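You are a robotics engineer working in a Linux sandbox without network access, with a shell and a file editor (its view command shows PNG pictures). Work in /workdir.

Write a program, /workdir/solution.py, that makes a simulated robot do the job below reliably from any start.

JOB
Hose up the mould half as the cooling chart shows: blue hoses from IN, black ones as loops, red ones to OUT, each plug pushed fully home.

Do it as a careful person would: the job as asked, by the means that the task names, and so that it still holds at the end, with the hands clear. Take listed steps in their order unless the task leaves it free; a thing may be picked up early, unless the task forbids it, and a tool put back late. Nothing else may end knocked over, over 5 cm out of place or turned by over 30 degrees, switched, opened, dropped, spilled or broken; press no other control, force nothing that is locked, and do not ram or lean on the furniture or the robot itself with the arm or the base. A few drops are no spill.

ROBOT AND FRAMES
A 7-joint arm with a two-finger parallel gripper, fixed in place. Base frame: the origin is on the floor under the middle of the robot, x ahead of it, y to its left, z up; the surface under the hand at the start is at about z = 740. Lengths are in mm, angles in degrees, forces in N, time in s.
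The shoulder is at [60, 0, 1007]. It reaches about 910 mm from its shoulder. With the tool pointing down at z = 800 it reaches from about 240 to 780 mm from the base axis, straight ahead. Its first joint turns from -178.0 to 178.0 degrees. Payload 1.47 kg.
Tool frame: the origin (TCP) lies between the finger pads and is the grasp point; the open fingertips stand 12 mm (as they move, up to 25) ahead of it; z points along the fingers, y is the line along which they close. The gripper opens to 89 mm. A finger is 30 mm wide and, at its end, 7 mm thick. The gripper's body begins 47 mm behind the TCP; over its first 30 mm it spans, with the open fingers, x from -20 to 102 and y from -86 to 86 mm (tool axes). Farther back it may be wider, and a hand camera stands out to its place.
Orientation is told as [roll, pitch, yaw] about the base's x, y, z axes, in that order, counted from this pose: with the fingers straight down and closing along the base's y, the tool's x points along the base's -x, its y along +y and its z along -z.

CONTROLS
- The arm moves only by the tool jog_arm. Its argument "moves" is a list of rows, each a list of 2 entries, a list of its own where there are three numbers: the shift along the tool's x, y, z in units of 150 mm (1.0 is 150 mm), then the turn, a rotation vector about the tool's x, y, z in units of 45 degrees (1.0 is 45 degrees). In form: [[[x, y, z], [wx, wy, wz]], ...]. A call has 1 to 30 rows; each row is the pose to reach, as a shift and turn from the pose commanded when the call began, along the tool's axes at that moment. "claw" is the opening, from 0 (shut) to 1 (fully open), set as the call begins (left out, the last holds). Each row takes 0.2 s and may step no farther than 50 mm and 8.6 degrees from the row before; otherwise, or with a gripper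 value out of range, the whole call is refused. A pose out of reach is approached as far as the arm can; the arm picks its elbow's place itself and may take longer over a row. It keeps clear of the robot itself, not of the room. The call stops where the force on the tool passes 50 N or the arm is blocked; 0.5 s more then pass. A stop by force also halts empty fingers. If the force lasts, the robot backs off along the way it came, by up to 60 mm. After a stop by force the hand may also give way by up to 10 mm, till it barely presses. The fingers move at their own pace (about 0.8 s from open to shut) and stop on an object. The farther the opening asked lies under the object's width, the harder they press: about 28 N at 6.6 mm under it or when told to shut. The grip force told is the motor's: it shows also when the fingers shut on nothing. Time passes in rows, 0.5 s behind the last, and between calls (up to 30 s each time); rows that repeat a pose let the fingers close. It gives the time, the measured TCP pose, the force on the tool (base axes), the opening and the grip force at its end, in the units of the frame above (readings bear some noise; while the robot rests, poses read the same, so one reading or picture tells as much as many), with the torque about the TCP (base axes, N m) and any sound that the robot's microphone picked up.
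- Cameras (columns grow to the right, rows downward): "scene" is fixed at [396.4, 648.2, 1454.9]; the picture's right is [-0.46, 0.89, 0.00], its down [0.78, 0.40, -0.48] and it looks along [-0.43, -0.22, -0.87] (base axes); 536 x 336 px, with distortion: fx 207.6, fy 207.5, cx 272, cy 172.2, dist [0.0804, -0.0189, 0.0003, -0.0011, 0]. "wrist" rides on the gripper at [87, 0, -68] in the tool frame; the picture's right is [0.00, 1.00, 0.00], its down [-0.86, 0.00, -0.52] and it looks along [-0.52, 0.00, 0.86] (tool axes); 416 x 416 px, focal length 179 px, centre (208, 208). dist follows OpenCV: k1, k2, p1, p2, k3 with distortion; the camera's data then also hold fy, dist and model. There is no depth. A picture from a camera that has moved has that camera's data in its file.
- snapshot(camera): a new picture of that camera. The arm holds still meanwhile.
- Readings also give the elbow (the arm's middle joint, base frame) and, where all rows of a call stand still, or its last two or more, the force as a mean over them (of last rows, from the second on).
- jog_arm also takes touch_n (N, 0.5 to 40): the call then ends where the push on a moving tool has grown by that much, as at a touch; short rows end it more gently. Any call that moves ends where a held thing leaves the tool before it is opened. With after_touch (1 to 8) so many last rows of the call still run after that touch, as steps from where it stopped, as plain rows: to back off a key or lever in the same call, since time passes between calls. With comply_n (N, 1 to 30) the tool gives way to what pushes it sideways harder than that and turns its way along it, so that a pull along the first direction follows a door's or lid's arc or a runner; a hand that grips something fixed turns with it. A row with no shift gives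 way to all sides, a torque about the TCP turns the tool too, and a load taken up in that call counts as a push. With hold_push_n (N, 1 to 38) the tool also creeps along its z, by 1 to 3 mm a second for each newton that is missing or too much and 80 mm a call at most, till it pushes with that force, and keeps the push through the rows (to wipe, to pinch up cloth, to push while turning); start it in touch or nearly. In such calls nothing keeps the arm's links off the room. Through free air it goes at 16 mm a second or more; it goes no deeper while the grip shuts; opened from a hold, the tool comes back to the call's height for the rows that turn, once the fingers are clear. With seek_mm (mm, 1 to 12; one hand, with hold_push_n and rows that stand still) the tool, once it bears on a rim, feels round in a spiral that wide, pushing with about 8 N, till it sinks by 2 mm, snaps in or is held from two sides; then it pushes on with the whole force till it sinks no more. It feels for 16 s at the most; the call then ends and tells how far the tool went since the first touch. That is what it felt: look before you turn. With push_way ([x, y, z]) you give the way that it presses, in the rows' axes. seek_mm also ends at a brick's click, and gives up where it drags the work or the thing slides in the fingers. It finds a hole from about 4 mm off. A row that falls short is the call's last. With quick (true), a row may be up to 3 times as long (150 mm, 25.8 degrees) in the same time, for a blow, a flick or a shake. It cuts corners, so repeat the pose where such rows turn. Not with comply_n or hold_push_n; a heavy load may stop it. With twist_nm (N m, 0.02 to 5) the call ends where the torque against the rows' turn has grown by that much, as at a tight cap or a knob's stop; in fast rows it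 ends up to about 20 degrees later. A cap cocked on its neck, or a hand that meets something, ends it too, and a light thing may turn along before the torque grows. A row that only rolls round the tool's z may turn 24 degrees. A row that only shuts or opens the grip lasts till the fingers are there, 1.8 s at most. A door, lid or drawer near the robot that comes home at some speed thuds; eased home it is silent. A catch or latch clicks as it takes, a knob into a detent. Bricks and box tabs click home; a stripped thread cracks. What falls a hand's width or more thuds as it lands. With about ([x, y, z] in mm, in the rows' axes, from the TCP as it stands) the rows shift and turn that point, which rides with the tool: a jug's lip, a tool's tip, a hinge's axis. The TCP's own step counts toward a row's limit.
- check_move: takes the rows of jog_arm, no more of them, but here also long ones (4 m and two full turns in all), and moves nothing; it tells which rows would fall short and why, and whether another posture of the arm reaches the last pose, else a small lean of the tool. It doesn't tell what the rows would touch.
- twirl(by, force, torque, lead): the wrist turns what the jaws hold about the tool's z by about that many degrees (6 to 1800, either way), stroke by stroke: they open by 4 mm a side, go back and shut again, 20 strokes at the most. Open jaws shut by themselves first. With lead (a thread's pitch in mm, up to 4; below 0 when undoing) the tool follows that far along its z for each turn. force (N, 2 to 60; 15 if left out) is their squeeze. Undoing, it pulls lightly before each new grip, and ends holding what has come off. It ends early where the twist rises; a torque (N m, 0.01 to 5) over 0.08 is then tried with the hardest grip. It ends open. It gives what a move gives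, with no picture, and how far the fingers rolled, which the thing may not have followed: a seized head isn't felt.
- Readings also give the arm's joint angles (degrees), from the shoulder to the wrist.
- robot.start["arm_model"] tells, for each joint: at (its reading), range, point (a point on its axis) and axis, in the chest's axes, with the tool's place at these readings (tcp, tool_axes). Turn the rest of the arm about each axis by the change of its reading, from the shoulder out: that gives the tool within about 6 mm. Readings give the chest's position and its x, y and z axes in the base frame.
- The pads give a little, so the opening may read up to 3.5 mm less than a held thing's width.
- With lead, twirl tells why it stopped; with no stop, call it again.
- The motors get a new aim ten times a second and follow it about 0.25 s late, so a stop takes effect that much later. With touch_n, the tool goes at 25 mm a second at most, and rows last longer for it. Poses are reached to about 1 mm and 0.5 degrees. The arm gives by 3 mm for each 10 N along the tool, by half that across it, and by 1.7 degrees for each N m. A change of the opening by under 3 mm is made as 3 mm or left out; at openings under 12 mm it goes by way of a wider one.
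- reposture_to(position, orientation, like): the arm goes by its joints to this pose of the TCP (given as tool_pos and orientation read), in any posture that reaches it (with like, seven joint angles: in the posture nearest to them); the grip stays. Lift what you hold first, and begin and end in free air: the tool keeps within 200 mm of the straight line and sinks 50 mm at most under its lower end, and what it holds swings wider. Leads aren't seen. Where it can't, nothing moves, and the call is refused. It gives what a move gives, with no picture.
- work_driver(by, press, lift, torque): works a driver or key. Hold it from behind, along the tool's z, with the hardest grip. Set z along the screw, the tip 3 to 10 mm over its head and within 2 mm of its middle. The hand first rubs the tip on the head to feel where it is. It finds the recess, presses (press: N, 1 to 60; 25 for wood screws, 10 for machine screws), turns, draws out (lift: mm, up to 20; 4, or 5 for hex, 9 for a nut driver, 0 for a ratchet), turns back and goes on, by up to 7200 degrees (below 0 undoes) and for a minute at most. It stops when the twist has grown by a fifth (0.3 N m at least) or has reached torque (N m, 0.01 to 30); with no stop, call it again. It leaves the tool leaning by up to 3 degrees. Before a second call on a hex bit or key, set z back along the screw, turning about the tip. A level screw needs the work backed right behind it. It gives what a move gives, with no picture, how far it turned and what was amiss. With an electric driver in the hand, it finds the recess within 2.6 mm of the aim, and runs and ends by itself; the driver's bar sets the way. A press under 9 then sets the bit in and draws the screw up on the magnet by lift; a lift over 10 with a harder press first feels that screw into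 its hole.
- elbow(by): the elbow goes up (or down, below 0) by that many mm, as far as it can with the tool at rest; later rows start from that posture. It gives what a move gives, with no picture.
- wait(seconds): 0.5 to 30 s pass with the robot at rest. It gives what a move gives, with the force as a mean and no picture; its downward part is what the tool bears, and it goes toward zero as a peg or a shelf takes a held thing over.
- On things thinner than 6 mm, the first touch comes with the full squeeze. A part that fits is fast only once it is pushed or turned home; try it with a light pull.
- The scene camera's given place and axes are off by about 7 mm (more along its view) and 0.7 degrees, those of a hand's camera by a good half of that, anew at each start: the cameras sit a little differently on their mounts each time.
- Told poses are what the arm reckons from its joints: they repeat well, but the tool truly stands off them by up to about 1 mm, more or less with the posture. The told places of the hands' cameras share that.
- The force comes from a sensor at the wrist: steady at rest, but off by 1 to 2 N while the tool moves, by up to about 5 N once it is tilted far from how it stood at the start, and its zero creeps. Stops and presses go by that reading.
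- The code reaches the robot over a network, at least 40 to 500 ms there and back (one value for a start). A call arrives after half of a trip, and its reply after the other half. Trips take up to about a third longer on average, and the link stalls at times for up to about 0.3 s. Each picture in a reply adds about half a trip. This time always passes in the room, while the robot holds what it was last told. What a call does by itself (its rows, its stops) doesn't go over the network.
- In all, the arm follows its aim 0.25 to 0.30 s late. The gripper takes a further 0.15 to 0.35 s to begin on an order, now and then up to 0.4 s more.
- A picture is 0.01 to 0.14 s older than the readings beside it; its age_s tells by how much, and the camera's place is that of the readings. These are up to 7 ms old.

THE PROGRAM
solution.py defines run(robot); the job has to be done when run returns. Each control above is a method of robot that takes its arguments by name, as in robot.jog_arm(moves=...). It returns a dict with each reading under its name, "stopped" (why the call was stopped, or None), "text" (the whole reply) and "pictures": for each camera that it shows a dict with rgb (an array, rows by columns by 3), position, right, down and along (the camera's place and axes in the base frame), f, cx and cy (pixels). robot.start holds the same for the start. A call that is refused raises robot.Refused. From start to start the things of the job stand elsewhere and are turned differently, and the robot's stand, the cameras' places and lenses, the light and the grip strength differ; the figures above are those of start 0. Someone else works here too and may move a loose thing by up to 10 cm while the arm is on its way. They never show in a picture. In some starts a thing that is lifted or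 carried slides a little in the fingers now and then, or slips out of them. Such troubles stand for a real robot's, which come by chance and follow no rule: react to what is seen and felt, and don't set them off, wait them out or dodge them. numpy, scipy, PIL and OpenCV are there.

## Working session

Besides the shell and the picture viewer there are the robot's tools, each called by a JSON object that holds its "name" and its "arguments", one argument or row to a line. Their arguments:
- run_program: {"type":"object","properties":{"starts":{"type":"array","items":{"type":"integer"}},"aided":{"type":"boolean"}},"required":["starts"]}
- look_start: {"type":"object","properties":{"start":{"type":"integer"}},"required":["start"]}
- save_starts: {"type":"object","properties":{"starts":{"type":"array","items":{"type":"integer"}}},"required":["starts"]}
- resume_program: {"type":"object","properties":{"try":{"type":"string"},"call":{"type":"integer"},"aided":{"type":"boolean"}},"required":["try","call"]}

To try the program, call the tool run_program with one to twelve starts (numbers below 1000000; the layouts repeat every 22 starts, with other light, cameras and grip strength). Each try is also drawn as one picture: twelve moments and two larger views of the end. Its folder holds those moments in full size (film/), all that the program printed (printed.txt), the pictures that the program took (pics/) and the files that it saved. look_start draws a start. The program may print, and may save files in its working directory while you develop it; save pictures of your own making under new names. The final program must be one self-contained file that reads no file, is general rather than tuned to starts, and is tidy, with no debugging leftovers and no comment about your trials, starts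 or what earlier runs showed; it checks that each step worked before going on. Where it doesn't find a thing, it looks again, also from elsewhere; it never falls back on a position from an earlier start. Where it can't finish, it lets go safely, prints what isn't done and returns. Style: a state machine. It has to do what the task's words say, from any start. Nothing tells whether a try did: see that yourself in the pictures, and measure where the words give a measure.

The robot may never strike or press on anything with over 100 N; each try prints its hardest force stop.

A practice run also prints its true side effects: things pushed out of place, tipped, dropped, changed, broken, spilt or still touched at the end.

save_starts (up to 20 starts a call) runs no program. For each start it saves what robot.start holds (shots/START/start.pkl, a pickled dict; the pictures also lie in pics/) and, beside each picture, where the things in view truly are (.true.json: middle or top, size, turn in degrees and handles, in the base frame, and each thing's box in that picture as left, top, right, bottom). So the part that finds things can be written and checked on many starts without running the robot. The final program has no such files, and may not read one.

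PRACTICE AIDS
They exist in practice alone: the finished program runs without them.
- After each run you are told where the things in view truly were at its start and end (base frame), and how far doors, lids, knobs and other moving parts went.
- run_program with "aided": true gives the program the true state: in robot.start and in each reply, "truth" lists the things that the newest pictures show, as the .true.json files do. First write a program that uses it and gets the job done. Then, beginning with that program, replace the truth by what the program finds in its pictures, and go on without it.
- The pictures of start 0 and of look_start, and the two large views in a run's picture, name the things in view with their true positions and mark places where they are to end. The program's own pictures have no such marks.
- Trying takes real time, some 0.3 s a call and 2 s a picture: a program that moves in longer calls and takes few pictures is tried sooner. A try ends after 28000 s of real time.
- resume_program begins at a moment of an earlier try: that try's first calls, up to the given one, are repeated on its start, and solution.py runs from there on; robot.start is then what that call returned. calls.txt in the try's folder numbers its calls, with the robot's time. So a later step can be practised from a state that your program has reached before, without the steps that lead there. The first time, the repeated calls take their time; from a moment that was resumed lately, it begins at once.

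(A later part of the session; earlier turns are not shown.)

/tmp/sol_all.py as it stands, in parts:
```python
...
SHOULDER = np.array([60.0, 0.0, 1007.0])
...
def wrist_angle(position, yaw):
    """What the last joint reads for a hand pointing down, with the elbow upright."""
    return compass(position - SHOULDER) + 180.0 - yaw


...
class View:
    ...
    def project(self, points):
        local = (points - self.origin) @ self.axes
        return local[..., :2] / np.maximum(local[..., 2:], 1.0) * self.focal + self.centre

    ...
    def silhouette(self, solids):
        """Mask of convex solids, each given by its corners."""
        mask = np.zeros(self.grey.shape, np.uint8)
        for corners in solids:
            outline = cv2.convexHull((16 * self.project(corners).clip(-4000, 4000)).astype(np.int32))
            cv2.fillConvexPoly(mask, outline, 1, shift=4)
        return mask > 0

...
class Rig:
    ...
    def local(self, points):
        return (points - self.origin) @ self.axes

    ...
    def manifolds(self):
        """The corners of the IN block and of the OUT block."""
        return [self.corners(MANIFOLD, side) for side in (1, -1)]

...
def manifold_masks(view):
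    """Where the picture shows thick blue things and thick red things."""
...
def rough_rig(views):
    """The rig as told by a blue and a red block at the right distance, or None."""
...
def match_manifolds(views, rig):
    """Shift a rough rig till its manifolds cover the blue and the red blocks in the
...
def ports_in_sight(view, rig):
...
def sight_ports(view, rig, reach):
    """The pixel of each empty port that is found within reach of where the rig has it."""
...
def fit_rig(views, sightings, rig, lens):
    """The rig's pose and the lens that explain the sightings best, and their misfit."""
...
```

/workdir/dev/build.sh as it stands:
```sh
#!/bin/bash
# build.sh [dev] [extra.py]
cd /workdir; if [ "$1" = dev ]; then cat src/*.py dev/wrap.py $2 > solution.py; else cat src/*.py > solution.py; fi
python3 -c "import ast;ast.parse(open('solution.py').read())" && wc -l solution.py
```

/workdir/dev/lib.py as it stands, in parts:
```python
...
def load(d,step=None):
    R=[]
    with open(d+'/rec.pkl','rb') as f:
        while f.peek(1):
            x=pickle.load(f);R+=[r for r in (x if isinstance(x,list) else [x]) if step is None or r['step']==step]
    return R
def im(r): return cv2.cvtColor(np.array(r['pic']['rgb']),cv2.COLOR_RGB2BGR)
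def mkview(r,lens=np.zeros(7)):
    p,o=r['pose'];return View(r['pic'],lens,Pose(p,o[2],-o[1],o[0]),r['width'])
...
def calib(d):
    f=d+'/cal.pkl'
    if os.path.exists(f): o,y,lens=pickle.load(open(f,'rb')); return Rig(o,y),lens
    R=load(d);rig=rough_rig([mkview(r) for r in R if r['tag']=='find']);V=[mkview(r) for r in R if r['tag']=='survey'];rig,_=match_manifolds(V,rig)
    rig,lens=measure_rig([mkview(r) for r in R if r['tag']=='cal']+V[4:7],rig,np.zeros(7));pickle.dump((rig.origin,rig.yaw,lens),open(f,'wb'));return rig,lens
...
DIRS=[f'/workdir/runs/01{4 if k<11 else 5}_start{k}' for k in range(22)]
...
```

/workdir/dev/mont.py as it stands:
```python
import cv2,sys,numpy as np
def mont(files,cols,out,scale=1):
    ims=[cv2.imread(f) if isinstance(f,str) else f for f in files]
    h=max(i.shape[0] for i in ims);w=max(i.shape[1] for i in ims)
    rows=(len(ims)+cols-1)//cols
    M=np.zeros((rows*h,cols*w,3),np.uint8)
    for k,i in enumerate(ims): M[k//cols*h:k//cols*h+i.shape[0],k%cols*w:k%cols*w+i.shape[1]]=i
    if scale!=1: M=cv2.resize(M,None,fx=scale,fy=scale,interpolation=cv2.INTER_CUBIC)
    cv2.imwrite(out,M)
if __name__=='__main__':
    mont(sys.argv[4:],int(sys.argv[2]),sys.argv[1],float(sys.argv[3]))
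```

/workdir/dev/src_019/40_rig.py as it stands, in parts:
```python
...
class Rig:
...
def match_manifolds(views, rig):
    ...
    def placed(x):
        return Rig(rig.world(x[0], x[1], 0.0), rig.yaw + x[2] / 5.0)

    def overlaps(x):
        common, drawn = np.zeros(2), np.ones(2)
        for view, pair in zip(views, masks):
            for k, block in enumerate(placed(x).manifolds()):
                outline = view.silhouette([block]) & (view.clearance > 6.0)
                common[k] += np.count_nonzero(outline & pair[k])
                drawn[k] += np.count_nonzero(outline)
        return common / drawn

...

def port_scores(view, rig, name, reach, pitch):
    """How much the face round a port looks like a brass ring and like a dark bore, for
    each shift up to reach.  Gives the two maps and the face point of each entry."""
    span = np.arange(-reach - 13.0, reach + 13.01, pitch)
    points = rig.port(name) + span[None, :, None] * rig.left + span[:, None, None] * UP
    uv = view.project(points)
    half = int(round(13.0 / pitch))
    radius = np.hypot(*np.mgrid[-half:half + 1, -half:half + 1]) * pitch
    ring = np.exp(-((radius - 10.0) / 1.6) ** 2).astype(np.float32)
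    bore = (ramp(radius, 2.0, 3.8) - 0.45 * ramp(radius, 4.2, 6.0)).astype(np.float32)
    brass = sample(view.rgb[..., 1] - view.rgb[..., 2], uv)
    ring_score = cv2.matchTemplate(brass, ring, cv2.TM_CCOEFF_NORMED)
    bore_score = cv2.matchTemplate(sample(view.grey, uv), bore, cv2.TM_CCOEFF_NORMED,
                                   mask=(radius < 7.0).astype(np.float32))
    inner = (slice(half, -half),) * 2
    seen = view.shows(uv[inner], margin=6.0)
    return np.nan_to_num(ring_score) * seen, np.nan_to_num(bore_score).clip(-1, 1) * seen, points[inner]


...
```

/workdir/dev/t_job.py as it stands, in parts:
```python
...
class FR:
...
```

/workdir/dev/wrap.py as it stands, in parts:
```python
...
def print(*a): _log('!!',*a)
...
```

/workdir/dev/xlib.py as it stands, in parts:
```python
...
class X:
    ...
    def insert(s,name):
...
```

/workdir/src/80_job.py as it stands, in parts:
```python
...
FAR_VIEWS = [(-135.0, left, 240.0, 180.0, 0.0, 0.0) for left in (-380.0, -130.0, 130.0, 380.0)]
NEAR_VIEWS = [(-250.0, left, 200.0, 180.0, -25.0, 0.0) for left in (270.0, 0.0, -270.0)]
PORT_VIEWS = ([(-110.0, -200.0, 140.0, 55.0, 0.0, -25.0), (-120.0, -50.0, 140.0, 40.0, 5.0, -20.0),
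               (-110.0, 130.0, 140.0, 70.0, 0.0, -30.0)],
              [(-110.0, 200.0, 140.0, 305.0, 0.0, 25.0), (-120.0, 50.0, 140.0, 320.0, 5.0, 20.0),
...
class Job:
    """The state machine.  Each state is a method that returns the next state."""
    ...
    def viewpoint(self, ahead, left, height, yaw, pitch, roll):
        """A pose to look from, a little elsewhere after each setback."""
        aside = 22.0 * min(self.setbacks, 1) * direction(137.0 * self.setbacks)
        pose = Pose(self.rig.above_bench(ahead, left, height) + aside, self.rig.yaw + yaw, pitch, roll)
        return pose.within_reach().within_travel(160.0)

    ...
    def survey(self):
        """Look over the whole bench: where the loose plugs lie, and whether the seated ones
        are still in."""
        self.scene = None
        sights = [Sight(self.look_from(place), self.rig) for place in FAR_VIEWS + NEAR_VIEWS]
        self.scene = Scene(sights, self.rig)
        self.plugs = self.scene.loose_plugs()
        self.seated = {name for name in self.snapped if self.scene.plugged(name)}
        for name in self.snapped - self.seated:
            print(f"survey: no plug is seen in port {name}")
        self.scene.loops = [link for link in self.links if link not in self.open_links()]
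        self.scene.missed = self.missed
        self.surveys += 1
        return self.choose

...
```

```bash
cd /workdir && head -8 runs/024_start54/log.txt | cut -c1-200; cat > dev/t_mr.py <<'E'
import sys; sys.path.insert(0,'/workdir/dev')
from lib import *
d='/workdir/runs/024_start54';true,lens=calib(d)
R1=load(d,1);R=load(d,2)
rig=rough_rig([mkview(r) for r in R1]);print('rough',true.local(rig.origin).round(),round(rig.yaw-true.yaw,1))
V=[mkview(r) for r in R];rig,ov=match_manifolds(V[:5],rig);print('match',true.local(rig.origin).round(),round(rig.yaw-true.yaw,1),ov,'lens',lens.round(3))
V=V[2:];L=np.zeros(7)
for reach in (20.,10.,4.):
    S=[sight_ports(v,rig,reach) for v in V];print(reach,[len(s) for s in S],[len(ports_in_sight(v,rig)) for v in V])
    rig,L,m=fit_rig(V,S,rig,L);print(true.local(rig.origin).round(1),round(rig.yaw-true.yaw,2),L.round(3),m)
mont([im(r) for r in R[5:11]],3,'/workdir/dev/b.png')
E
python3 dev/t_mr.py
```

```text
1 find_rig t 0 - 3 pics 1 calls 2 q [40, -17, 0, 123, 0, 54, 0] w 88.9
2 measure_rig t 3 - 48 pics 12 calls 28 q [34, -2, -6, 132, 37, 30, -156] w 88.9
!! measure_rig: too few ports were seen
3 recover t 48 - 51 pics 12 calls 29 q [34, -2, -6, 132, 37, 30, -156] w 88.9
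4 find_rig t 51 - 55 pics 13 calls 31 q [56, -17, 1, 123, 0, 54, 0] w 88.9
5 measure_rig t 55 - 105 pics 24 calls 59 q [35, -7, -6, 138, 36, 29, -155] w 88.9
!! The chart shows: blue hose from IN A to 1; blue hose from IN B to 3; black hose from 2 to 5; black hose from 4 to 7; red hose from 6 to OUT A; red hose from 8 to OUT B
6 read_chart t 105 - 109 pics 25 calls 61 q [71, -3, -10, 140, 44, -21, -34] w 88.9
rough [12. -3.  1.] 0.3
match [32.  1.  1.] 0.3 0.9630872483221476 lens [ 1.0140e+00  1.9090e+00 -1.1438e+01 -5.0000e-03  0.0000e+00  0.0000e+00
 -1.0000e-03]
20.0 [0, 0, 0, 0, 0, 0, 0, 0, 0] [3, 6, 3, 6, 10, 8, 6, 10, 8]Traceback (most recent call last):
  File "/workdir/dev/t_mr.py", line 10, in <module>
    rig,L,m=fit_rig(V,S,rig,L);print(true.local(rig.origin).round(1),round(rig.yaw-true.yaw,2),L.round(3),m)
            ~~~~~~~^^^^^^^^^^^
  File "/tmp/sol_all.py", line 533, in fit_rig
    x = least_squares(residuals, np.concatenate([rig.origin, [rig.yaw], lens]), loss="soft_l1",
        ~~~~~~~~~~~~~^^^^^^^^^^^^^^^^^^^^^^^^^^^^^^^^^^^^^^^^^^^^^^^^^^^^^^^^^^^^^^^^^^^^^^^^^^
                      x_scale=np.concatenate([[4.0, 4.0, 4.0, 0.5], prior])).x
                      ^^^^^^^^^^^^^^^^^^^^^^^^^^^^^^^^^^^^^^^^^^^^^^^^^^^^^^
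    return func(*args, **kwargs)
    vector_fun = VectorFunction(
        fun_wrapped,
    ...<6 lines>...
        workers=workers
    )
    self._update_fun()
    ~~~~~~~~~~~~~~~~^^
    self.f = self.fun_wrapped(xp_copy(self.x))
             ~~~~~~~~~~~~~~~~^^^^^^^^^^^^^^^^^
    return np.atleast_1d(self.fun(x))
                         ~~~~~~~~^^^
    return self.f(x, *self.args, **self.kwargs)
           ~~~~~~^^^^^^^^^^^^^^^^^^^^^^^^^^^^^^
  File "/tmp/sol_all.py", line 531, in residuals
    return np.concatenate([errors(x) / 0.5, x[4:] / prior, [level]])
                           ~~~~~~^^^
  File "/tmp/sol_all.py", line 527, in errors
    return np.concatenate(rows)
           ~~~~~~~~~~~~~~^^^^^^
ValueError: need at least one array to concatenate
```

```bash
cd /workdir && cat > dev/t_mr.py <<'E'
import sys; sys.path.insert(0,'/workdir/dev')
from lib import *
def one(d):
    true,lens=calib(d)
    R1=load(d,1);R=load(d,2)
    rig=rough_rig([mkview(r) for r in R1]);a=true.local(rig.origin).round(),round(rig.yaw-true.yaw,1)
    V=[mkview(r) for r in R];rig,ov=match_manifolds(V[:5],rig)
    if d.endswith('24_start54'):
        out=[]
        for v in V[:5]:
            I=cv2.cvtColor(v.rgb.clip(0,255).astype(np.uint8),cv2.COLOR_RGB2BGR)
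            for r,c in ((rig,(0,255,0)),(true,(0,255,255))):
                for b in r.manifolds(): cv2.polylines(I,[cv2.convexHull(v.project(b).clip(-2000,2000).astype(np.int32))],True,c,1)
            for m in manifold_masks(v): cv2.drawContours(I,cv2.findContours(m,0,1)[0],-1,(255,255,255),1)
            out.append(I[:220])
        mont(out,3,'/workdir/dev/b.png')
    return f"{d[-11:]} rough {a[0][:2]} {a[1]} match {true.local(rig.origin).round()} {rig.yaw-true.yaw:.1f} {ov:.2f} lens {lens[:3].round()} {np.degrees(lens[3:6]).round(1)}"
from multiprocessing import Pool
with Pool(2) as p:
    for o in p.map(one,[d for d in sorted(glob.glob('/workdir/runs/02[345]_*')) if os.path.exists(d+'/rec.pkl') and os.path.exists(d+'/cal.pkl')]): print(o)
E
python3 dev/t_mr.py
```

```text
023_start29 rough [ 7. 16.] 0.2 match [ 5.  6. -0.] -0.6 0.95 lens [ 5. -2.  3.] [0.3 0.2 0.2]
023_start43 rough [20.  2.] 0.5 match [18.  6.  1.] -0.3 0.91 lens [ 3.  0. 11.] [-0.3 -0.2  0.3]
024_start44 rough [14.  1.] -0.4 match [10.  1.  0.] -0.0 0.92 lens [ 2. -2.  6.] [-0.2  0.2 -0.5]
024_start45 rough [13.  2.] 0.0 match [7. 4. 0.] -0.4 0.98 lens [ 3.  3. -5.] [-0.1  0.1 -0. ]
024_start47 rough [20.  4.] 0.1 match [14.  6. -1.] -0.3 0.92 lens [5. 3. 7.] [ 0.1  0.3 -0. ]
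024_start49 rough [ 8. -2.] 0.3 match [8. 2. 3.] -0.1 0.93 lens [-1. -2. -2.] [-0.1  0.1  0.2]
024_start54 rough [12. -3.] 0.3 match [32.  1.  1.] 0.3 0.96 lens [  1.   2. -11.] [-0.3  0.   0. ]
024_start55 rough [15.  0.] 0.7 match [11.  6. -1.] 0.3 0.94 lens [6. 1. 0.] [-0.3 -0.1  0.3]
024_start57 rough [ 4. -4.] 0.1 match [2. 0. 2.] 0.1 0.94 lens [ 2. -5. -4.] [ 0.2 -0.4  0.1]
025_start68 rough [15.  4.] 0.2 match [13.  4.  1.] -0.2 0.92 lens [ 3. -2.  9.] [0.  0.1 0.2]
025_start70 rough [16. 10.] 0.1 match [12. -0. -0.] -0.3 0.93 lens [ 3. -1.  8.] [-0.3 -0.3  0. ]
025_start71 rough [10.  2.] 0.0 match [ 8.  8. -1.] -0.4 0.91 lens [ 8. -4.  5.] [ 0.2  0.  -0.3]
025_start72 rough [16.  9.] -0.3 match [14. -3. -0.] -0.3 0.93 lens [2. 6. 1.] [-0.2 -0.5 -0.2]
025_start74 rough [12. -8.] 0.4 match [6. 4. 1.] -0.4 0.93 lens [ 2. -1. -2.] [-0.4  0.  -0.1]
025_start75 rough [19. -8.] 0.4 match [19. -0. -0.] 0.4 0.91 lens [ 1. -1. 10.] [-0.5  0.1 -0.2]
025_start76 rough [11.  0.] 0.3 match [ 9. -2. -1.] 0.3 0.95 lens [-2. -2.  1.] [0.  0.1 0. ]
025_start78 rough [13.  2.] 0.6 match [ 9.  2. -0.] 0.2 0.94 lens [ 0. -0.  0.] [-0.   0.1  0.3]
```

View /workdir/dev/b.png

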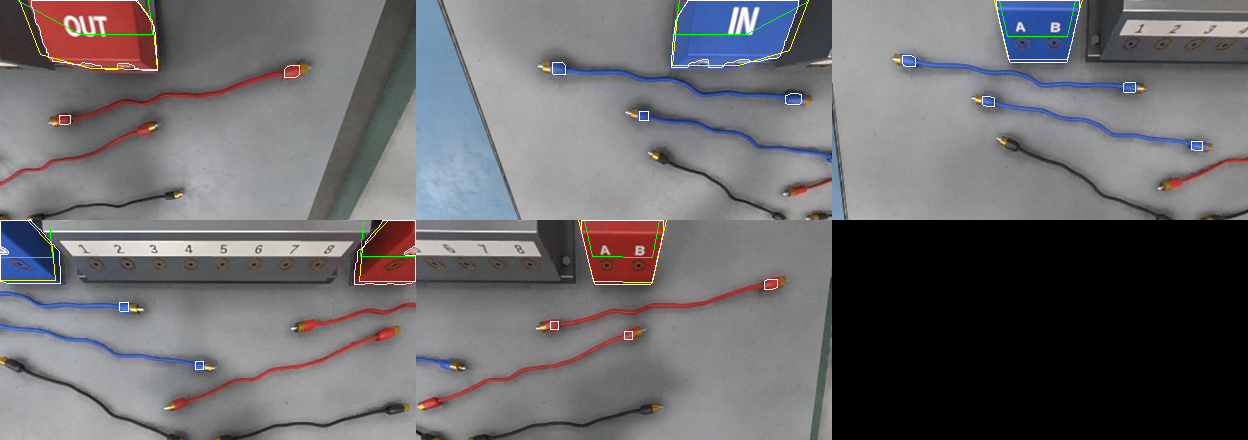

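```bash
cd /workdir && python3 - <<'E'
import re
p='src/40_rig.py';s=open(p).read()
old=s[s.index("    def overlaps(x):"):s.index("def port_scores")]
new='''    def areas(x):
        """For each manifold, how much of it would show, and how much of that has its colour."""
        drawn, common = np.ones(2), np.zeros(2)
        for view, pair in zip(views, masks):
            for k, block in enumerate(placed(x).manifolds()):
                outline = view.silhouette([block]) & (view.clearance > 6.0)
                drawn[k] += np.count_nonzero(outline)
                common[k] += np.count_nonzero(outline & pair[k])
        return drawn, common

    def misfit(x):
        drawn, common = areas(x)
        return np.sum(drawn - 2.0 * common)

    x = np.zeros(3)
    for stride in (16.0, 8.0, 4.0, 2.0):
        for _ in range(6):
            best = min([x] + [x + sign * stride * axis for axis in np.eye(3) for sign in (-1, 1)], key=misfit)
            if best is x:
                break
            x = best
    drawn, common = areas(x)
    return placed(x), min(common / drawn)


'''
s=s.replace(old,new);open(p,'w').write(s)
E
python3 dev/t_mr.py
```

```text
023_start29 rough [ 7. 16.] 0.2 match [ 1.  6. -0.] 0.2 0.94 lens [ 5. -2.  3.] [0.3 0.2 0.2]
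023_start43 rough [20.  2.] 0.5 match [12.  4.  1.] 0.1 0.90 lens [ 3.  0. 11.] [-0.3 -0.2  0.3]
024_start44 rough [14.  1.] -0.4 match [6. 1. 0.] -0.0 0.91 lens [ 2. -2.  6.] [-0.2  0.2 -0.5]
024_start45 rough [13.  2.] 0.0 match [1. 4. 0.] 0.0 0.95 lens [ 3.  3. -5.] [-0.1  0.1 -0. ]
024_start47 rough [20.  4.] 0.1 match [10.  6. -1.] 0.1 0.91 lens [5. 3. 7.] [ 0.1  0.3 -0. ]
024_start49 rough [ 8. -2.] 0.3 match [-0.  2.  3.] -0.1 0.92 lens [-1. -2. -2.] [-0.1  0.1  0.2]
024_start54 rough [12. -3.] 0.3 match [-0.  1.  1.] -0.1 0.95 lens [  1.   2. -11.] [-0.3  0.   0. ]
024_start55 rough [15.  0.] 0.7 match [ 7.  6. -1.] 0.3 0.93 lens [6. 1. 0.] [-0.3 -0.1  0.3]
024_start57 rough [ 4. -4.] 0.1 match [-8.  0.  2.] 0.1 0.91 lens [ 2. -5. -4.] [ 0.2 -0.4  0.1]
025_start68 rough [15.  4.] 0.2 match [7. 4. 1.] 0.2 0.90 lens [ 3. -2.  9.] [0.  0.1 0.2]
025_start70 rough [16. 10.] 0.1 match [ 8.  2. -0.] 0.1 0.93 lens [ 3. -1.  8.] [-0.3 -0.3  0. ]
025_start71 rough [10.  2.] 0.0 match [ 2.  6. -1.] 0.0 0.90 lens [ 8. -4.  5.] [ 0.2  0.  -0.3]
025_start72 rough [16.  9.] -0.3 match [10. -1. -0.] 0.1 0.93 lens [2. 6. 1.] [-0.2 -0.5 -0.2]
025_start74 rough [12. -8.] 0.4 match [2. 1. 1.] -0.0 0.91 lens [ 2. -1. -2.] [-0.4  0.  -0.1]
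025_start75 rough [19. -8.] 0.4 match [11. -1. -0.] 0.4 0.86 lens [ 1. -1. 10.] [-0.5  0.1 -0.2]
025_start76 rough [11.  0.] 0.3 match [ 1. -2. -1.] -0.1 0.95 lens [-2. -2.  1.] [0.  0.1 0. ]
025_start78 rough [13.  2.] 0.6 match [ 3.  2. -0.] 0.2 0.93 lens [ 0. -0.  0.] [-0.   0.1  0.3]
```

```bash
cd /workdir && python3 - <<'E'
p='src/80_job.py';s=open(p).read()
s=s.replace("""for left in (270.0, 0.0, -270.0)]
""","""for left in (270.0, 0.0, -270.0)]
END_VIEWS = [(-230.0, left, 200.0, 180.0, -15.0, 0.0) for left in (-490.0, 490.0)]
""")
s=s.replace("for place in FAR_VIEWS + NEAR_VIEWS]\n        self.scene = Scene","for place in END_VIEWS[:1] + FAR_VIEWS + END_VIEWS[1:] + NEAR_VIEWS]\n        self.scene = Scene")
open(p,'w').write(s)
E
cat > dev/t_v.py <<'E'
import sys; sys.path.insert(0,'/workdir/dev')
from t_job import *
for k,d in enumerate(DIRS):
    J=Job(FR);J.rig,_=calib(d)
    print(k,J.rig.local(SHOULDER).round()[:2],[(J.rig.local(p.position).round()[:2].tolist(),round(wrist_angle(p.position,p.yaw))) for p in [J.viewpoint(*v) for v in END_VIEWS+FAR_VIEWS[::3]]])
E
python3 dev/t_v.py
```

```text
0 [-632.   42.] [([-230.0, -490.0], -53), ([-230.0, 490.0], 48), ([-135.0, -380.0], -40), ([-135.0, 380.0], 34)]
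1 [-582.   42.] [([-230.0, -490.0], -56), ([-230.0, 490.0], 52), ([-135.0, -380.0], -43), ([-135.0, 380.0], 37)]
2 [-582.   41.] [([-230.0, -490.0], -56), ([-230.0, 490.0], 52), ([-135.0, -380.0], -43), ([-135.0, 380.0], 37)]
3 [-582.   -8.] [([-230.0, -490.0], -54), ([-230.0, 490.0], 55), ([-135.0, -380.0], -40), ([-135.0, 380.0], 41)]
4 [-581.  142.] [([-242.0, -469.0], -61), ([-230.0, 490.0], 45), ([-161.0, -350.0], -49), ([-135.0, 380.0], 28)]
5 [-632.   -7.] [([-230.0, -490.0], -50), ([-230.0, 490.0], 51), ([-135.0, -380.0], -37), ([-135.0, 380.0], 38)]
6 [-633.  142.] [([-256.0, -450.0], -57), ([-230.0, 490.0], 41), ([-185.0, -328.0], -46), ([-135.0, 380.0], 26)]
7 [-615.  184.] [([-270.0, -421.0], -60), ([-230.0, 490.0], 38), ([-192.0, -313.0], -50), ([-135.0, 380.0], 22)]
8 [-582.  -58.] [([-230.0, -490.0], -51), ([-230.0, 490.0], 57), ([-135.0, -380.0], -36), ([-135.0, 380.0], 44)]
9 [-632.   -7.] [([-230.0, -490.0], -50), ([-230.0, 490.0], 51), ([-135.0, -380.0], -37), ([-135.0, 380.0], 38)]
10 [-582.   -9.] [([-230.0, -490.0], -54), ([-230.0, 490.0], 55), ([-135.0, -380.0], -40), ([-135.0, 380.0], 41)]
11 [-631.   -8.] [([-230.0, -490.0], -50), ([-230.0, 490.0], 51), ([-135.0, -380.0], -37), ([-135.0, 380.0], 38)]
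12 [-582.   42.] [([-230.0, -490.0], -56), ([-230.0, 490.0], 52), ([-135.0, -380.0], -43), ([-135.0, 380.0], 37)]
13 [-533.   92.] [([-230.0, -490.0], -62), ([-230.0, 490.0], 53), ([-135.0, -380.0], -50), ([-135.0, 380.0], 36)]
14 [-532.   -8.] [([-230.0, -490.0], -58), ([-230.0, 490.0], 59), ([-135.0, -380.0], -43), ([-135.0, 380.0], 44)]
15 [-582.   -8.] [([-230.0, -490.0], -54), ([-230.0, 490.0], 55), ([-135.0, -380.0], -40), ([-135.0, 380.0], 41)]
16 [-582.   42.] [([-230.0, -490.0], -57), ([-230.0, 490.0], 52), ([-135.0, -380.0], -43), ([-135.0, 380.0], 37)]
17 [-532.   91.] [([-230.0, -490.0], -63), ([-230.0, 490.0], 53), ([-135.0, -380.0], -50), ([-135.0, 380.0], 36)]
18 [-532.  142.] [([-233.0, -483.0], -64), ([-230.0, 490.0], 49), ([-140.0, -374.0], -53), ([-135.0, 380.0], 31)]
19 [-582.  -58.] [([-230.0, -490.0], -51), ([-230.0, 490.0], 57), ([-135.0, -380.0], -36), ([-135.0, 380.0], 44)]
20 [-465.   85.] [([-230.0, -490.0], -68), ([-230.0, 490.0], 60), ([-135.0, -380.0], -55), ([-135.0, 380.0], 42)]
21 [-582.   -8.] [([-230.0, -490.0], -54), ([-230.0, 490.0], 55), ([-135.0, -380.0], -40), ([-135.0, 380.0], 41)]
```

```bash
cd /workdir && python3 - <<'E'
p='src/80_job.py';s=open(p).read()
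s=s.replace("""END_VIEWS = [(-230.0, left, 200.0, 180.0, -15.0, 0.0) for left in (-490.0, 490.0)]
""","""END_VIEWS = [(-230.0, left, 200.0, 180.0, -15.0, 0.0) for left in (-490.0, 490.0)]
SURVEY_VIEWS = [END_VIEWS[0], *FAR_VIEWS, END_VIEWS[1], *NEAR_VIEWS]
""")
s=s.replace("END_VIEWS[:1] + FAR_VIEWS + END_VIEWS[1:] + NEAR_VIEWS]","SURVEY_VIEWS]")
open(p,'w').write(s)
E
dev/build.sh dev && cp solution.py dev/sol_026.py
```

```text
1793 solution.py
```

{"name": "run_program", "arguments": {
  "starts": [77,80,81,82,83,84,85,86]
}}

```text
start 77: the program ran to its end; ended at 1229 s after 709 calls; force stops 0; side effects: none; picture: runs/026_start77/film.png
truly, at the start (base frame, mm): blue hose middle [340.0, 559.0, 744.0]; blue hose plug middle [241.0, 710.0, 748.0], turned 31.0 degrees; blue hose plug middle [438.0, 409.0, 748.0], turned -131.0 degrees; blue hose middle [177.0, 481.0, 747.0]; blue hose plug middle [34.0, 591.0, 748.0], turned 46.0 degrees; blue hose plug middle [322.0, 375.0, 748.0], turned -124.0 degrees; black hose middle [146.0, 519.0, 746.0]; black hose plug middle [54.0, 637.0, 748.0], turned 37.0 degrees; black hose plug middle [233.0, 397.0, 748.0], turned -137.0 degrees; black hose middle [476.0, 231.0, 744.0]; black hose plug middle [374.0, 340.0, 748.0], turned 41.0 degrees; black hose plug middle [578.0, 121.0, 748.0], turned -132.0 degrees; red hose middle [502.0, 272.0, 744.0]; red hose plug middle [373.0, 397.0, 748.0], turned 43.0 degrees; red hose plug middle [631.0, 146.0, 748.0], turned 37.0 degrees; red hose middle [655.0, 194.0, 745.0]
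truly, at the end (base frame, mm): blue hose middle [325.0, 494.0, 776.0]; blue hose plug middle [449.0, 491.0, 788.0], turned 132.0 degrees; blue hose plug middle [318.0, 622.0, 788.0], turned -67.0 degrees; blue hose middle [278.0, 535.0, 773.0]; blue hose plug middle [390.0, 550.0, 788.0], turned -40.0 degrees; blue hose plug middle [288.0, 652.0, 788.0], turned -47.0 degrees; black hose middle [473.0, 359.0, 779.0]; black hose plug middle [479.0, 461.0, 787.0], turned -41.0 degrees; black hose plug middle [568.0, 372.0, 788.0], turned -47.0 degrees; black hose middle [413.0, 419.0, 780.0]; black hose plug middle [509.0, 431.0, 788.0], turned 133.0 degrees; black hose plug middle [420.0, 520.0, 788.0], turned -55.0 degrees; red hose middle [547.0, 272.0, 777.0]; red hose plug middle [538.0, 401.0, 788.0], turned -44.0 degrees; red hose plug middle [670.0, 270.0, 788.0], turned -107.0 degrees; red hose middle [587.0, 224.0, 778.0]

start 80: the program ran to its end; ended at 1281 s after 694 calls; force stops 0; side effects: none; picture: runs/026_start80/film.png
truly, at the start (base frame, mm): blue hose middle [252.0, 526.0, 744.0]; blue hose plug middle [367.0, 388.0, 748.0], turned -124.0 degrees; blue hose middle [141.0, 512.0, 745.0]; blue hose plug middle [272.0, 392.0, 748.0], turned 53.0 degrees; black hose middle [184.0, 366.0, 744.0]; black hose plug middle [57.0, 445.0, 748.0], turned 56.0 degrees; black hose plug middle [311.0, 286.0, 748.0], turned -116.0 degrees; black hose middle [418.0, 64.0, 744.0]; black hose plug middle [310.0, 167.0, 748.0], turned 45.0 degrees; black hose plug middle [526.0, -39.0, 748.0], turned -129.0 degrees; red hose middle [446.0, 171.0, 744.0]; red hose plug middle [344.0, 319.0, 748.0], turned 32.0 degrees; red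 hose plug middle [548.0, 23.0, 748.0], turned 30.0 degrees; red hose middle [540.0, 117.0, 744.0]; red hose plug middle [438.0, 265.0, 748.0], turned 32.0 degrees; red hose plug middle [642.0, -31.0, 748.0], turned 30.0 degrees
truly, at the end (base frame, mm): blue hose middle [256.0, 423.0, 775.0]; blue hose plug middle [379.0, 420.0, 788.0], turned -42.0 degrees; blue hose plug middle [247.0, 551.0, 788.0], turned 139.0 degrees; blue hose middle [208.0, 464.0, 771.0]; blue hose plug middle [218.0, 581.0, 788.0], turned 130.0 degrees; blue hose plug middle [319.0, 479.0, 788.0], turned 137.0 degrees; black hose middle [343.0, 348.0, 778.0]; black hose plug middle [349.0, 450.0, 788.0], turned 126.0 degrees; black hose plug middle [438.0, 360.0, 788.0], turned -46.0 degrees; black hose middle [403.0, 288.0, 779.0]; black hose plug middle [498.0, 301.0, 788.0], turned -21.0 degrees; black hose plug middle [408.0, 390.0, 788.0], turned 137.0 degrees; red hose middle [476.0, 202.0, 777.0]; red hose plug middle [468.0, 330.0, 788.0], turned -41.0 degrees; red hose plug middle [599.0, 199.0, 788.0], turned -110.0 degrees; red hose middle [515.0, 155.0, 777.0]

start 81: the program ran to its end; ended at 1252 s after 748 calls; force stops 0; side effects: none; picture: runs/026_start81/film.png
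truly, at the start (base frame, mm): blue hose middle [245.0, 582.0, 744.0]; blue hose plug middle [376.0, 458.0, 748.0], turned -118.0 degrees; blue hose middle [191.0, 480.0, 744.0]; blue hose plug middle [56.0, 597.0, 748.0], turned -119.0 degrees; blue hose plug middle [313.0, 348.0, 748.0], turned 12.0 degrees; black hose middle [165.0, 456.0, 747.0]; black hose plug middle [32.0, 521.0, 748.0], turned -121.0 degrees; black hose plug middle [310.0, 432.0, 748.0], turned 79.0 degrees; black hose middle [400.0, 203.0, 744.0]; black hose plug middle [304.0, 318.0, 748.0], turned 38.0 degrees; black hose plug middle [495.0, 88.0, 748.0], turned -135.0 degrees; red hose middle [635.0, 134.0, 744.0]; red hose plug middle [538.0, 285.0, 748.0], turned -147.0 degrees; red hose plug middle [731.0, -18.0, 748.0], turned 33.0 degrees; red hose middle [597.0, 214.0, 747.0]; red hose plug middle [472.0, 341.0, 748.0], turned 35.0 degrees
truly, at the end (base frame, mm): blue hose middle [242.0, 499.0, 774.0]; blue hose plug middle [253.0, 616.0, 788.0], turned -34.0 degrees; blue hose plug middle [355.0, 514.0, 788.0], turned -48.0 degrees; blue hose middle [290.0, 458.0, 776.0]; blue hose plug middle [414.0, 455.0, 788.0], turned -22.0 degrees; blue hose plug middle [283.0, 587.0, 788.0], turned 137.0 degrees; black hose middle [437.0, 324.0, 778.0]; black hose plug middle [444.0, 425.0, 788.0], turned -34.0 degrees; black hose plug middle [532.0, 336.0, 787.0], turned -50.0 degrees; black hose middle [377.0, 383.0, 778.0]; black hose plug middle [384.0, 484.0, 788.0], turned 11.0 degrees; black hose plug middle [473.0, 395.0, 787.0], turned -51.0 degrees; red hose middle [553.0, 188.0, 778.0]; red hose plug middle [562.0, 306.0, 788.0], turned -42.0 degrees; red hose plug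 middle [664.0, 205.0, 788.0], turned -53.0 degrees; red hose middle [510.0, 238.0, 777.0]

start 82: the program ran to its end; ended at 1191 s after 688 calls; force stops 0; side effects: none; picture: runs/026_start82/film.png
truly, at the start (base frame, mm): blue hose middle [282.0, 413.0, 744.0]; blue hose plug middle [165.0, 550.0, 748.0], turned 38.0 degrees; blue hose plug middle [399.0, 276.0, 748.0], turned -124.0 degrees; blue hose middle [202.0, 470.0, 744.0]; blue hose plug middle [85.0, 606.0, 748.0], turned 38.0 degrees; blue hose plug middle [320.0, 334.0, 748.0], turned -124.0 degrees; black hose middle [208.0, 403.0, 744.0]; black hose plug middle [109.0, 515.0, 748.0], turned 39.0 degrees; black hose plug middle [307.0, 290.0, 748.0], turned -134.0 degrees; black hose middle [497.0, 93.0, 744.0]; black hose plug middle [390.0, 198.0, 748.0], turned 44.0 degrees; black hose plug middle [604.0, -12.0, 748.0], turned -129.0 degrees; red hose middle [527.0, 244.0, 745.0]; red hose plug middle [430.0, 395.0, 748.0], turned -146.0 degrees; red hose plug middle [641.0, 105.0, 748.0], turned 44.0 degrees; red hose middle [604.0, 128.0, 748.0]
truly, at the end (base frame, mm): blue hose middle [277.0, 465.0, 773.0]; blue hose plug middle [390.0, 479.0, 788.0], turned 131.0 degrees; blue hose plug middle [288.0, 581.0, 788.0], turned -179.0 degrees; blue hose middle [325.0, 423.0, 776.0]; blue hose plug middle [449.0, 420.0, 788.0], turned 133.0 degrees; blue hose plug middle [318.0, 551.0, 788.0], turned -156.0 degrees; black hose middle [413.0, 349.0, 779.0]; black hose plug middle [509.0, 360.0, 788.0], turned 133.0 degrees; black hose plug middle [420.0, 450.0, 788.0], turned -177.0 degrees; black hose middle [472.0, 289.0, 778.0]; black hose plug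 middle [479.0, 390.0, 788.0], turned 87.0 degrees; black hose plug middle [568.0, 301.0, 787.0], turned -54.0 degrees; red hose middle [588.0, 153.0, 781.0]; red hose plug middle [598.0, 271.0, 788.0], turned 130.0 degrees; red hose plug middle [700.0, 169.0, 788.0], turned 136.0 degrees; red hose middle [545.0, 204.0, 779.0]

start 83: the program ran to its end; ended at 1277 s after 692 calls; force stops 0; side effects: none; picture: runs/026_start83/film.png
truly, at the start (base frame, mm): blue hose middle [324.0, 435.0, 745.0]; blue hose plug middle [213.0, 577.0, 748.0], turned -140.0 degrees; blue hose plug middle [438.0, 296.0, 748.0], turned 38.0 degrees; blue hose middle [190.0, 439.0, 745.0]; blue hose plug middle [313.0, 310.0, 748.0], turned -142.0 degrees; black hose middle [186.0, 323.0, 744.0]; black hose plug middle [302.0, 229.0, 748.0], turned -124.0 degrees; black hose middle [499.0, 33.0, 744.0]; black hose plug middle [395.0, 141.0, 748.0], turned 42.0 degrees; black hose plug middle [602.0, -76.0, 748.0], turned -131.0 degrees; red hose middle [663.0, 23.0, 744.0]; red hose plug middle [507.0, 113.0, 748.0], turned 57.0 degrees; red hose plug middle [818.0, -66.0, 748.0], turned 56.0 degrees; red hose middle [618.0, 101.0, 744.0]; red hose plug middle [471.0, 204.0, 748.0], turned 52.0 degrees; red hose plug middle [764.0, -3.0, 748.0], turned 50.0 degrees
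truly, at the end (base frame, mm): blue hose middle [325.0, 353.0, 776.0]; blue hose plug middle [449.0, 349.0, 788.0], turned 131.0 degrees; blue hose plug middle [318.0, 481.0, 788.0], turned 136.0 degrees; blue hose middle [278.0, 392.0, 774.0]; blue hose plug middle [288.0, 510.0, 788.0], turned -44.0 degrees; blue hose plug middle [390.0, 408.0, 787.0], turned -49.0 degrees; black hose middle [414.0, 277.0, 778.0]; black hose plug middle [420.0, 379.0, 788.0], turned -44.0 degrees; black hose plug middle [509.0, 290.0, 788.0], turned -51.0 degrees; black hose middle [474.0, 217.0, 779.0]; black hose plug middle [568.0, 230.0, 788.0], turned 29.0 degrees; black hose plug middle [479.0, 319.0, 788.0], turned 137.0 degrees; red hose middle [545.0, 132.0, 778.0]; red hose plug middle [539.0, 260.0, 788.0], turned -39.0 degrees; red hose plug middle [670.0, 129.0, 788.0], turned -47.0 degrees; red hose middle [588.0, 82.0, 778.0]

start 84: the program ran to its end; ended at 1435 s after 740 calls; force stops 0; side effects: none; picture: runs/026_start84/film.png
truly, at the start (base frame, mm): blue hose middle [372.0, 388.0, 744.0]; blue hose plug middle [245.0, 516.0, 748.0], turned 42.0 degrees; blue hose plug middle [499.0, 261.0, 748.0], turned -119.0 degrees; blue hose middle [282.0, 301.0, 747.0]; blue hose plug middle [111.0, 345.0, 748.0], turned 79.0 degrees; blue hose plug middle [435.0, 210.0, 748.0], turned -128.0 degrees; black hose middle [202.0, 366.0, 744.0]; black hose plug middle [292.0, 247.0, 748.0], turned -143.0 degrees; black hose middle [472.0, 81.0, 744.0]; black hose plug middle [373.0, 194.0, 748.0], turned 39.0 degrees; black hose plug middle [570.0, -32.0, 748.0], turned -134.0 degrees; red hose middle [715.0, -22.0, 744.0]; red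 hose plug middle [569.0, 83.0, 748.0], turned 52.0 degrees; red hose plug middle [861.0, -127.0, 748.0], turned 50.0 degrees; red hose middle [684.0, 31.0, 744.0]; red hose plug middle [539.0, 138.0, 748.0], turned 51.0 degrees
truly, at the end (base frame, mm): blue hose middle [360.0, 317.0, 775.0]; blue hose plug middle [353.0, 445.0, 787.0], turned -37.0 degrees; blue hose plug middle [485.0, 314.0, 788.0], turned -47.0 degrees; blue hose middle [313.0, 357.0, 774.0]; blue hose plug middle [324.0, 475.0, 788.0], turned -44.0 degrees; blue hose plug middle [425.0, 373.0, 788.0], turned -48.0 degrees; black hose middle [507.0, 183.0, 780.0]; black hose plug middle [604.0, 195.0, 788.0], turned 134.0 degrees; black hose plug middle [515.0, 284.0, 788.0], turned 172.0 degrees; black hose middle [448.0, 242.0, 780.0]; black hose plug middle [455.0, 343.0, 788.0], turned 122.0 degrees; black hose plug middle [544.0, 254.0, 788.0], turned -47.0 degrees; red hose middle [582.0, 96.0, 780.0]; red hose plug middle [705.0, 93.0, 788.0], turned 86.0 degrees; red hose plug middle [574.0, 225.0, 788.0], turned 135.0 degrees; red hose middle [619.0, 51.0, 783.0]

start 85: the program ran to its end; ended at 1207 s after 743 calls; force stops 0; side effects: none; picture: runs/026_start85/film.png
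truly, at the start (base frame, mm): blue hose middle [267.0, 589.0, 744.0]; blue hose plug middle [158.0, 732.0, 748.0], turned 38.0 degrees; blue hose plug middle [376.0, 446.0, 748.0], turned -139.0 degrees; blue hose middle [225.0, 557.0, 744.0]; blue hose plug middle [116.0, 700.0, 748.0], turned 34.0 degrees; blue hose plug middle [333.0, 414.0, 748.0], turned -127.0 degrees; black hose middle [155.0, 464.0, 744.0]; black hose plug middle [41.0, 561.0, 748.0], turned 48.0 degrees; black hose plug middle [268.0, 366.0, 748.0], turned -126.0 degrees; black hose middle [356.0, 210.0, 744.0]; black hose plug middle [240.0, 305.0, 748.0], turned 49.0 degrees; black hose plug middle [471.0, 114.0, 748.0], turned -124.0 degrees; red hose middle [480.0, 157.0, 744.0]; red hose plug middle [343.0, 274.0, 748.0], turned 47.0 degrees; red hose plug middle [618.0, 41.0, 748.0], turned 45.0 degrees; red hose middle [544.0, 258.0, 744.0]
truly, at the end (base frame, mm): blue hose middle [253.0, 494.0, 777.0]; blue hose plug middle [247.0, 622.0, 788.0], turned -24.0 degrees; blue hose plug middle [378.0, 490.0, 788.0], turned -47.0 degrees; blue hose middle [207.0, 535.0, 774.0]; blue hose plug middle [319.0, 550.0, 788.0], turned 133.0 degrees; blue hose plug middle [218.0, 652.0, 788.0], turned -92.0 degrees; black hose middle [343.0, 418.0, 779.0]; black hose plug middle [349.0, 520.0, 788.0], turned -44.0 degrees; black hose plug middle [438.0, 431.0, 788.0], turned -162.0 degrees; black hose middle [403.0, 359.0, 779.0]; black hose plug middle [498.0, 372.0, 788.0], turned 108.0 degrees; black hose plug middle [408.0, 461.0, 788.0], turned 140.0 degrees; red hose middle [475.0, 273.0, 777.0]; red hose plug middle [468.0, 401.0, 788.0], turned -26.0 degrees; red hose plug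 middle [599.0, 270.0, 788.0], turned -47.0 degrees; red hose middle [515.0, 225.0, 778.0]

start 86: the program ran to its end; ended at 1452 s after 856 calls; force stops 0; side effects: none; picture: runs/026_start86/film.png
truly, at the start (base frame, mm): blue hose middle [499.0, 90.0, 747.0]; blue hose plug middle [468.0, 265.0, 748.0], turned -147.0 degrees; blue hose plug middle [495.0, -89.0, 748.0], turned -9.0 degrees; blue hose middle [476.0, 122.0, 744.0]; blue hose plug middle [531.0, 293.0, 748.0], turned -21.0 degrees; blue hose plug middle [424.0, -50.0, 748.0], turned 168.0 degrees; black hose middle [401.0, 254.0, 744.0]; black hose plug middle [407.0, 404.0, 748.0], turned -4.0 degrees; black hose plug middle [394.0, 105.0, 748.0], turned -177.0 degrees; black hose middle [319.0, -213.0, 750.0]; black hose plug middle [344.0, -66.0, 748.0], turned -14.0 degrees; black hose plug middle [300.0, -362.0, 748.0], turned 177.0 degrees; red hose middle [352.0, -220.0, 745.0]; red hose plug middle [291.0, -51.0, 748.0], turned 20.0 degrees; red hose plug middle [392.0, -395.0, 748.0], turned -169.0 degrees; red hose middle [456.0, -374.0, 744.0]
truly, at the end (base frame, mm): blue hose middle [425.0, 131.0, 771.0]; blue hose plug middle [515.0, 63.0, 788.0], turned 86.0 degrees; blue hose plug middle [515.0, 207.0, 788.0], turned 91.0 degrees; blue hose middle [429.0, 69.0, 773.0]; blue hose plug middle [514.0, 165.0, 787.0], turned -82.0 degrees; blue hose plug middle [514.0, -20.0, 787.0], turned -110.0 degrees; black hose middle [438.0, -130.0, 784.0]; black hose plug middle [515.0, -189.0, 788.0], turned 83.0 degrees; black hose plug middle [515.0, -63.0, 788.0], turned 94.0 degrees; black hose middle [439.0, -39.0, 780.0]; black hose plug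 middle [515.0, -105.0, 788.0], turned -90.0 degrees; black hose plug middle [514.0, 21.0, 788.0], turned -90.0 degrees; red hose middle [429.0, -242.0, 780.0]; red hose plug middle [515.0, -333.0, 788.0], turned -88.0 degrees; red hose plug middle [515.0, -147.0, 788.0], turned -89.0 degrees; red hose middle [423.0, -305.0, 782.0]
```

```bash
cd /workdir; python3 dev/sum.py 026
```

```text
== 026_start77 T 1229
 s84(2) drag [-64,-364,-44] [-109.0,79.0,0.0] o 20.0 pr 0.0 0.0 cost [0.7,1.4] 
 s105(0) !! All hoses are plugged in. mem 299
 snap 24 27 24 22 24 24 23 22 20 18 16 26
== 026_start80 T 1281
 s100(0) !! All hoses are plugged in. mem 298
 snap 22 18 22 25 24 22 23 30 24 18 27 19
== 026_start81 T 1252
 s84(2) drag [-107,-438,-43] [-5.0,50.0,0.0] o 20.0 pr 0.0 0.0 cost [0.5,0.8] 
 s89(2) drag [-113,-404,-39] [-25.0,43.0,0.0] o 20.0 pr 0.0 0.0 cost [0.5,0.7] 
 s110(0) !! All hoses are plugged in. mem 300
 snap 29 26 26 29 17 17 27 16 29 26 21 19
== 026_start82 T 1191
 s13(11) blu[-144,11,-39]y-90c0.0>1 stop: touch [-144,22,-22] [0.3,-0.1,0.2] ok23 
 s29(9) blu[-182,-19,-39]y-96c0.5>3 stop: touch [-181,-8,-21] [0.5,-0.1,-0.3] ok26 
 s100(0) !! All hoses are plugged in. mem 301
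 snap 22 23 21 26 23 29 17 20 21 26 17 27
== 026_start83 T 1277
 s100(0) !! All hoses are plugged in. mem 300
 snap 18 17 18 28 27 22 29 21 28 26 23 26
== 026_start84 T 1435
 s20(10) blu[-37,375,-39]y89c0.0>IN B pull push IN B (0.0,0.0,0.0,32.0) [0.9,1.5,-1.5] -3.2:0 -0.0:0 1.0:3 1.0:8 1.0:15 0.9:19 -6.4:-0 push IN B (0.0,4.0,4.8,32.0) [1.0,1.6,2.7] -3.4:0 -0.3:0 1.1:4 1.1:9 1.1:14 1.0:19 -6.3:0 push IN B (0.0,-4.0,-4.8,32.0) False 3.8:15 4.0:17 4.9:22 5.3:26 5.6:30 6.0:31 9.4:26snap stop: touch [-14,247,57] [-8.3,-0.7,8.1] 
 s84(2) drag [-64,-350,-44] [-109.0,79.0,0.0] o 20.0 pr 0.0 0.0 cost [0.8,1.5] 
 s105(0) !! All hoses are plugged in. mem 299
 snap 26 27 23 23 29 20 23 19 19 19 26
== 026_start85 T 1207
 s20(10) drag [4,382,-39] [-132.0,-28.0,0.0] o 26.0 pr -15.0 9.0 cost [1.4,2.1] 
 s105(0) !! All hoses are plugged in. mem 301
 snap 24 21 28 17 22 30 27 22 28 21 19 26
== 026_start86 T 1452
 s4(12) blu[-57,349,-40]y108c0.1>1 push 1 (0.0,0.0,0.0,32.0) [5.9,0.2,-2.2] 4.0:14 4.5:19 4.9:23 5.2:27 5.6:29 5.9:33 -6.4:-0 push 1 (0.1,-1.1,-5.5,32.0) [5.4,0.3,-0.1] 4.5:17 4.6:21 5.2:26 5.3:29 5.4:32 5.4:34 -5.6:-0 push 1 (0.1,-1.1,5.5,32.0) [5.3,0.5,-0.4] 3.4:20 3.8:25 3.9:26 4.6:29 4.9:30 5.3:34 -5.4:0 push 1 (0.1,-1.1,0.0,41.0) False 3.3:10 4.5:13 4.7:17 5.0:20 5.7:25 6.0:27 10.3:22snap 
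 s45(7) drag [-160,-55,-37] [33.0,37.0,0.0] o 20.0 pr 0.0 0.0 cost [0.6,0.8] 
 s49(6) drag [-163,-30,-29] [33.0,37.0,0.0] o 20.0 pr 0.0 0.0 cost [0.7,1.0] 
 s60(6) drag [-116,412,-44] [-49.0,-10.0,0.0] o 20.0 pr 0.0 0.0 cost [0.6,0.8] 
 s106(1) red[-198,-407,-40]y-101c1.0>OUT B ok30 stop: touch [-15,-289,64] [-5.1,1.2,3.8] 
 s113(0) !! All hoses are plugged in. mem 298
 snap 21 21 26 21 30 21 20 25 21 24 30
```

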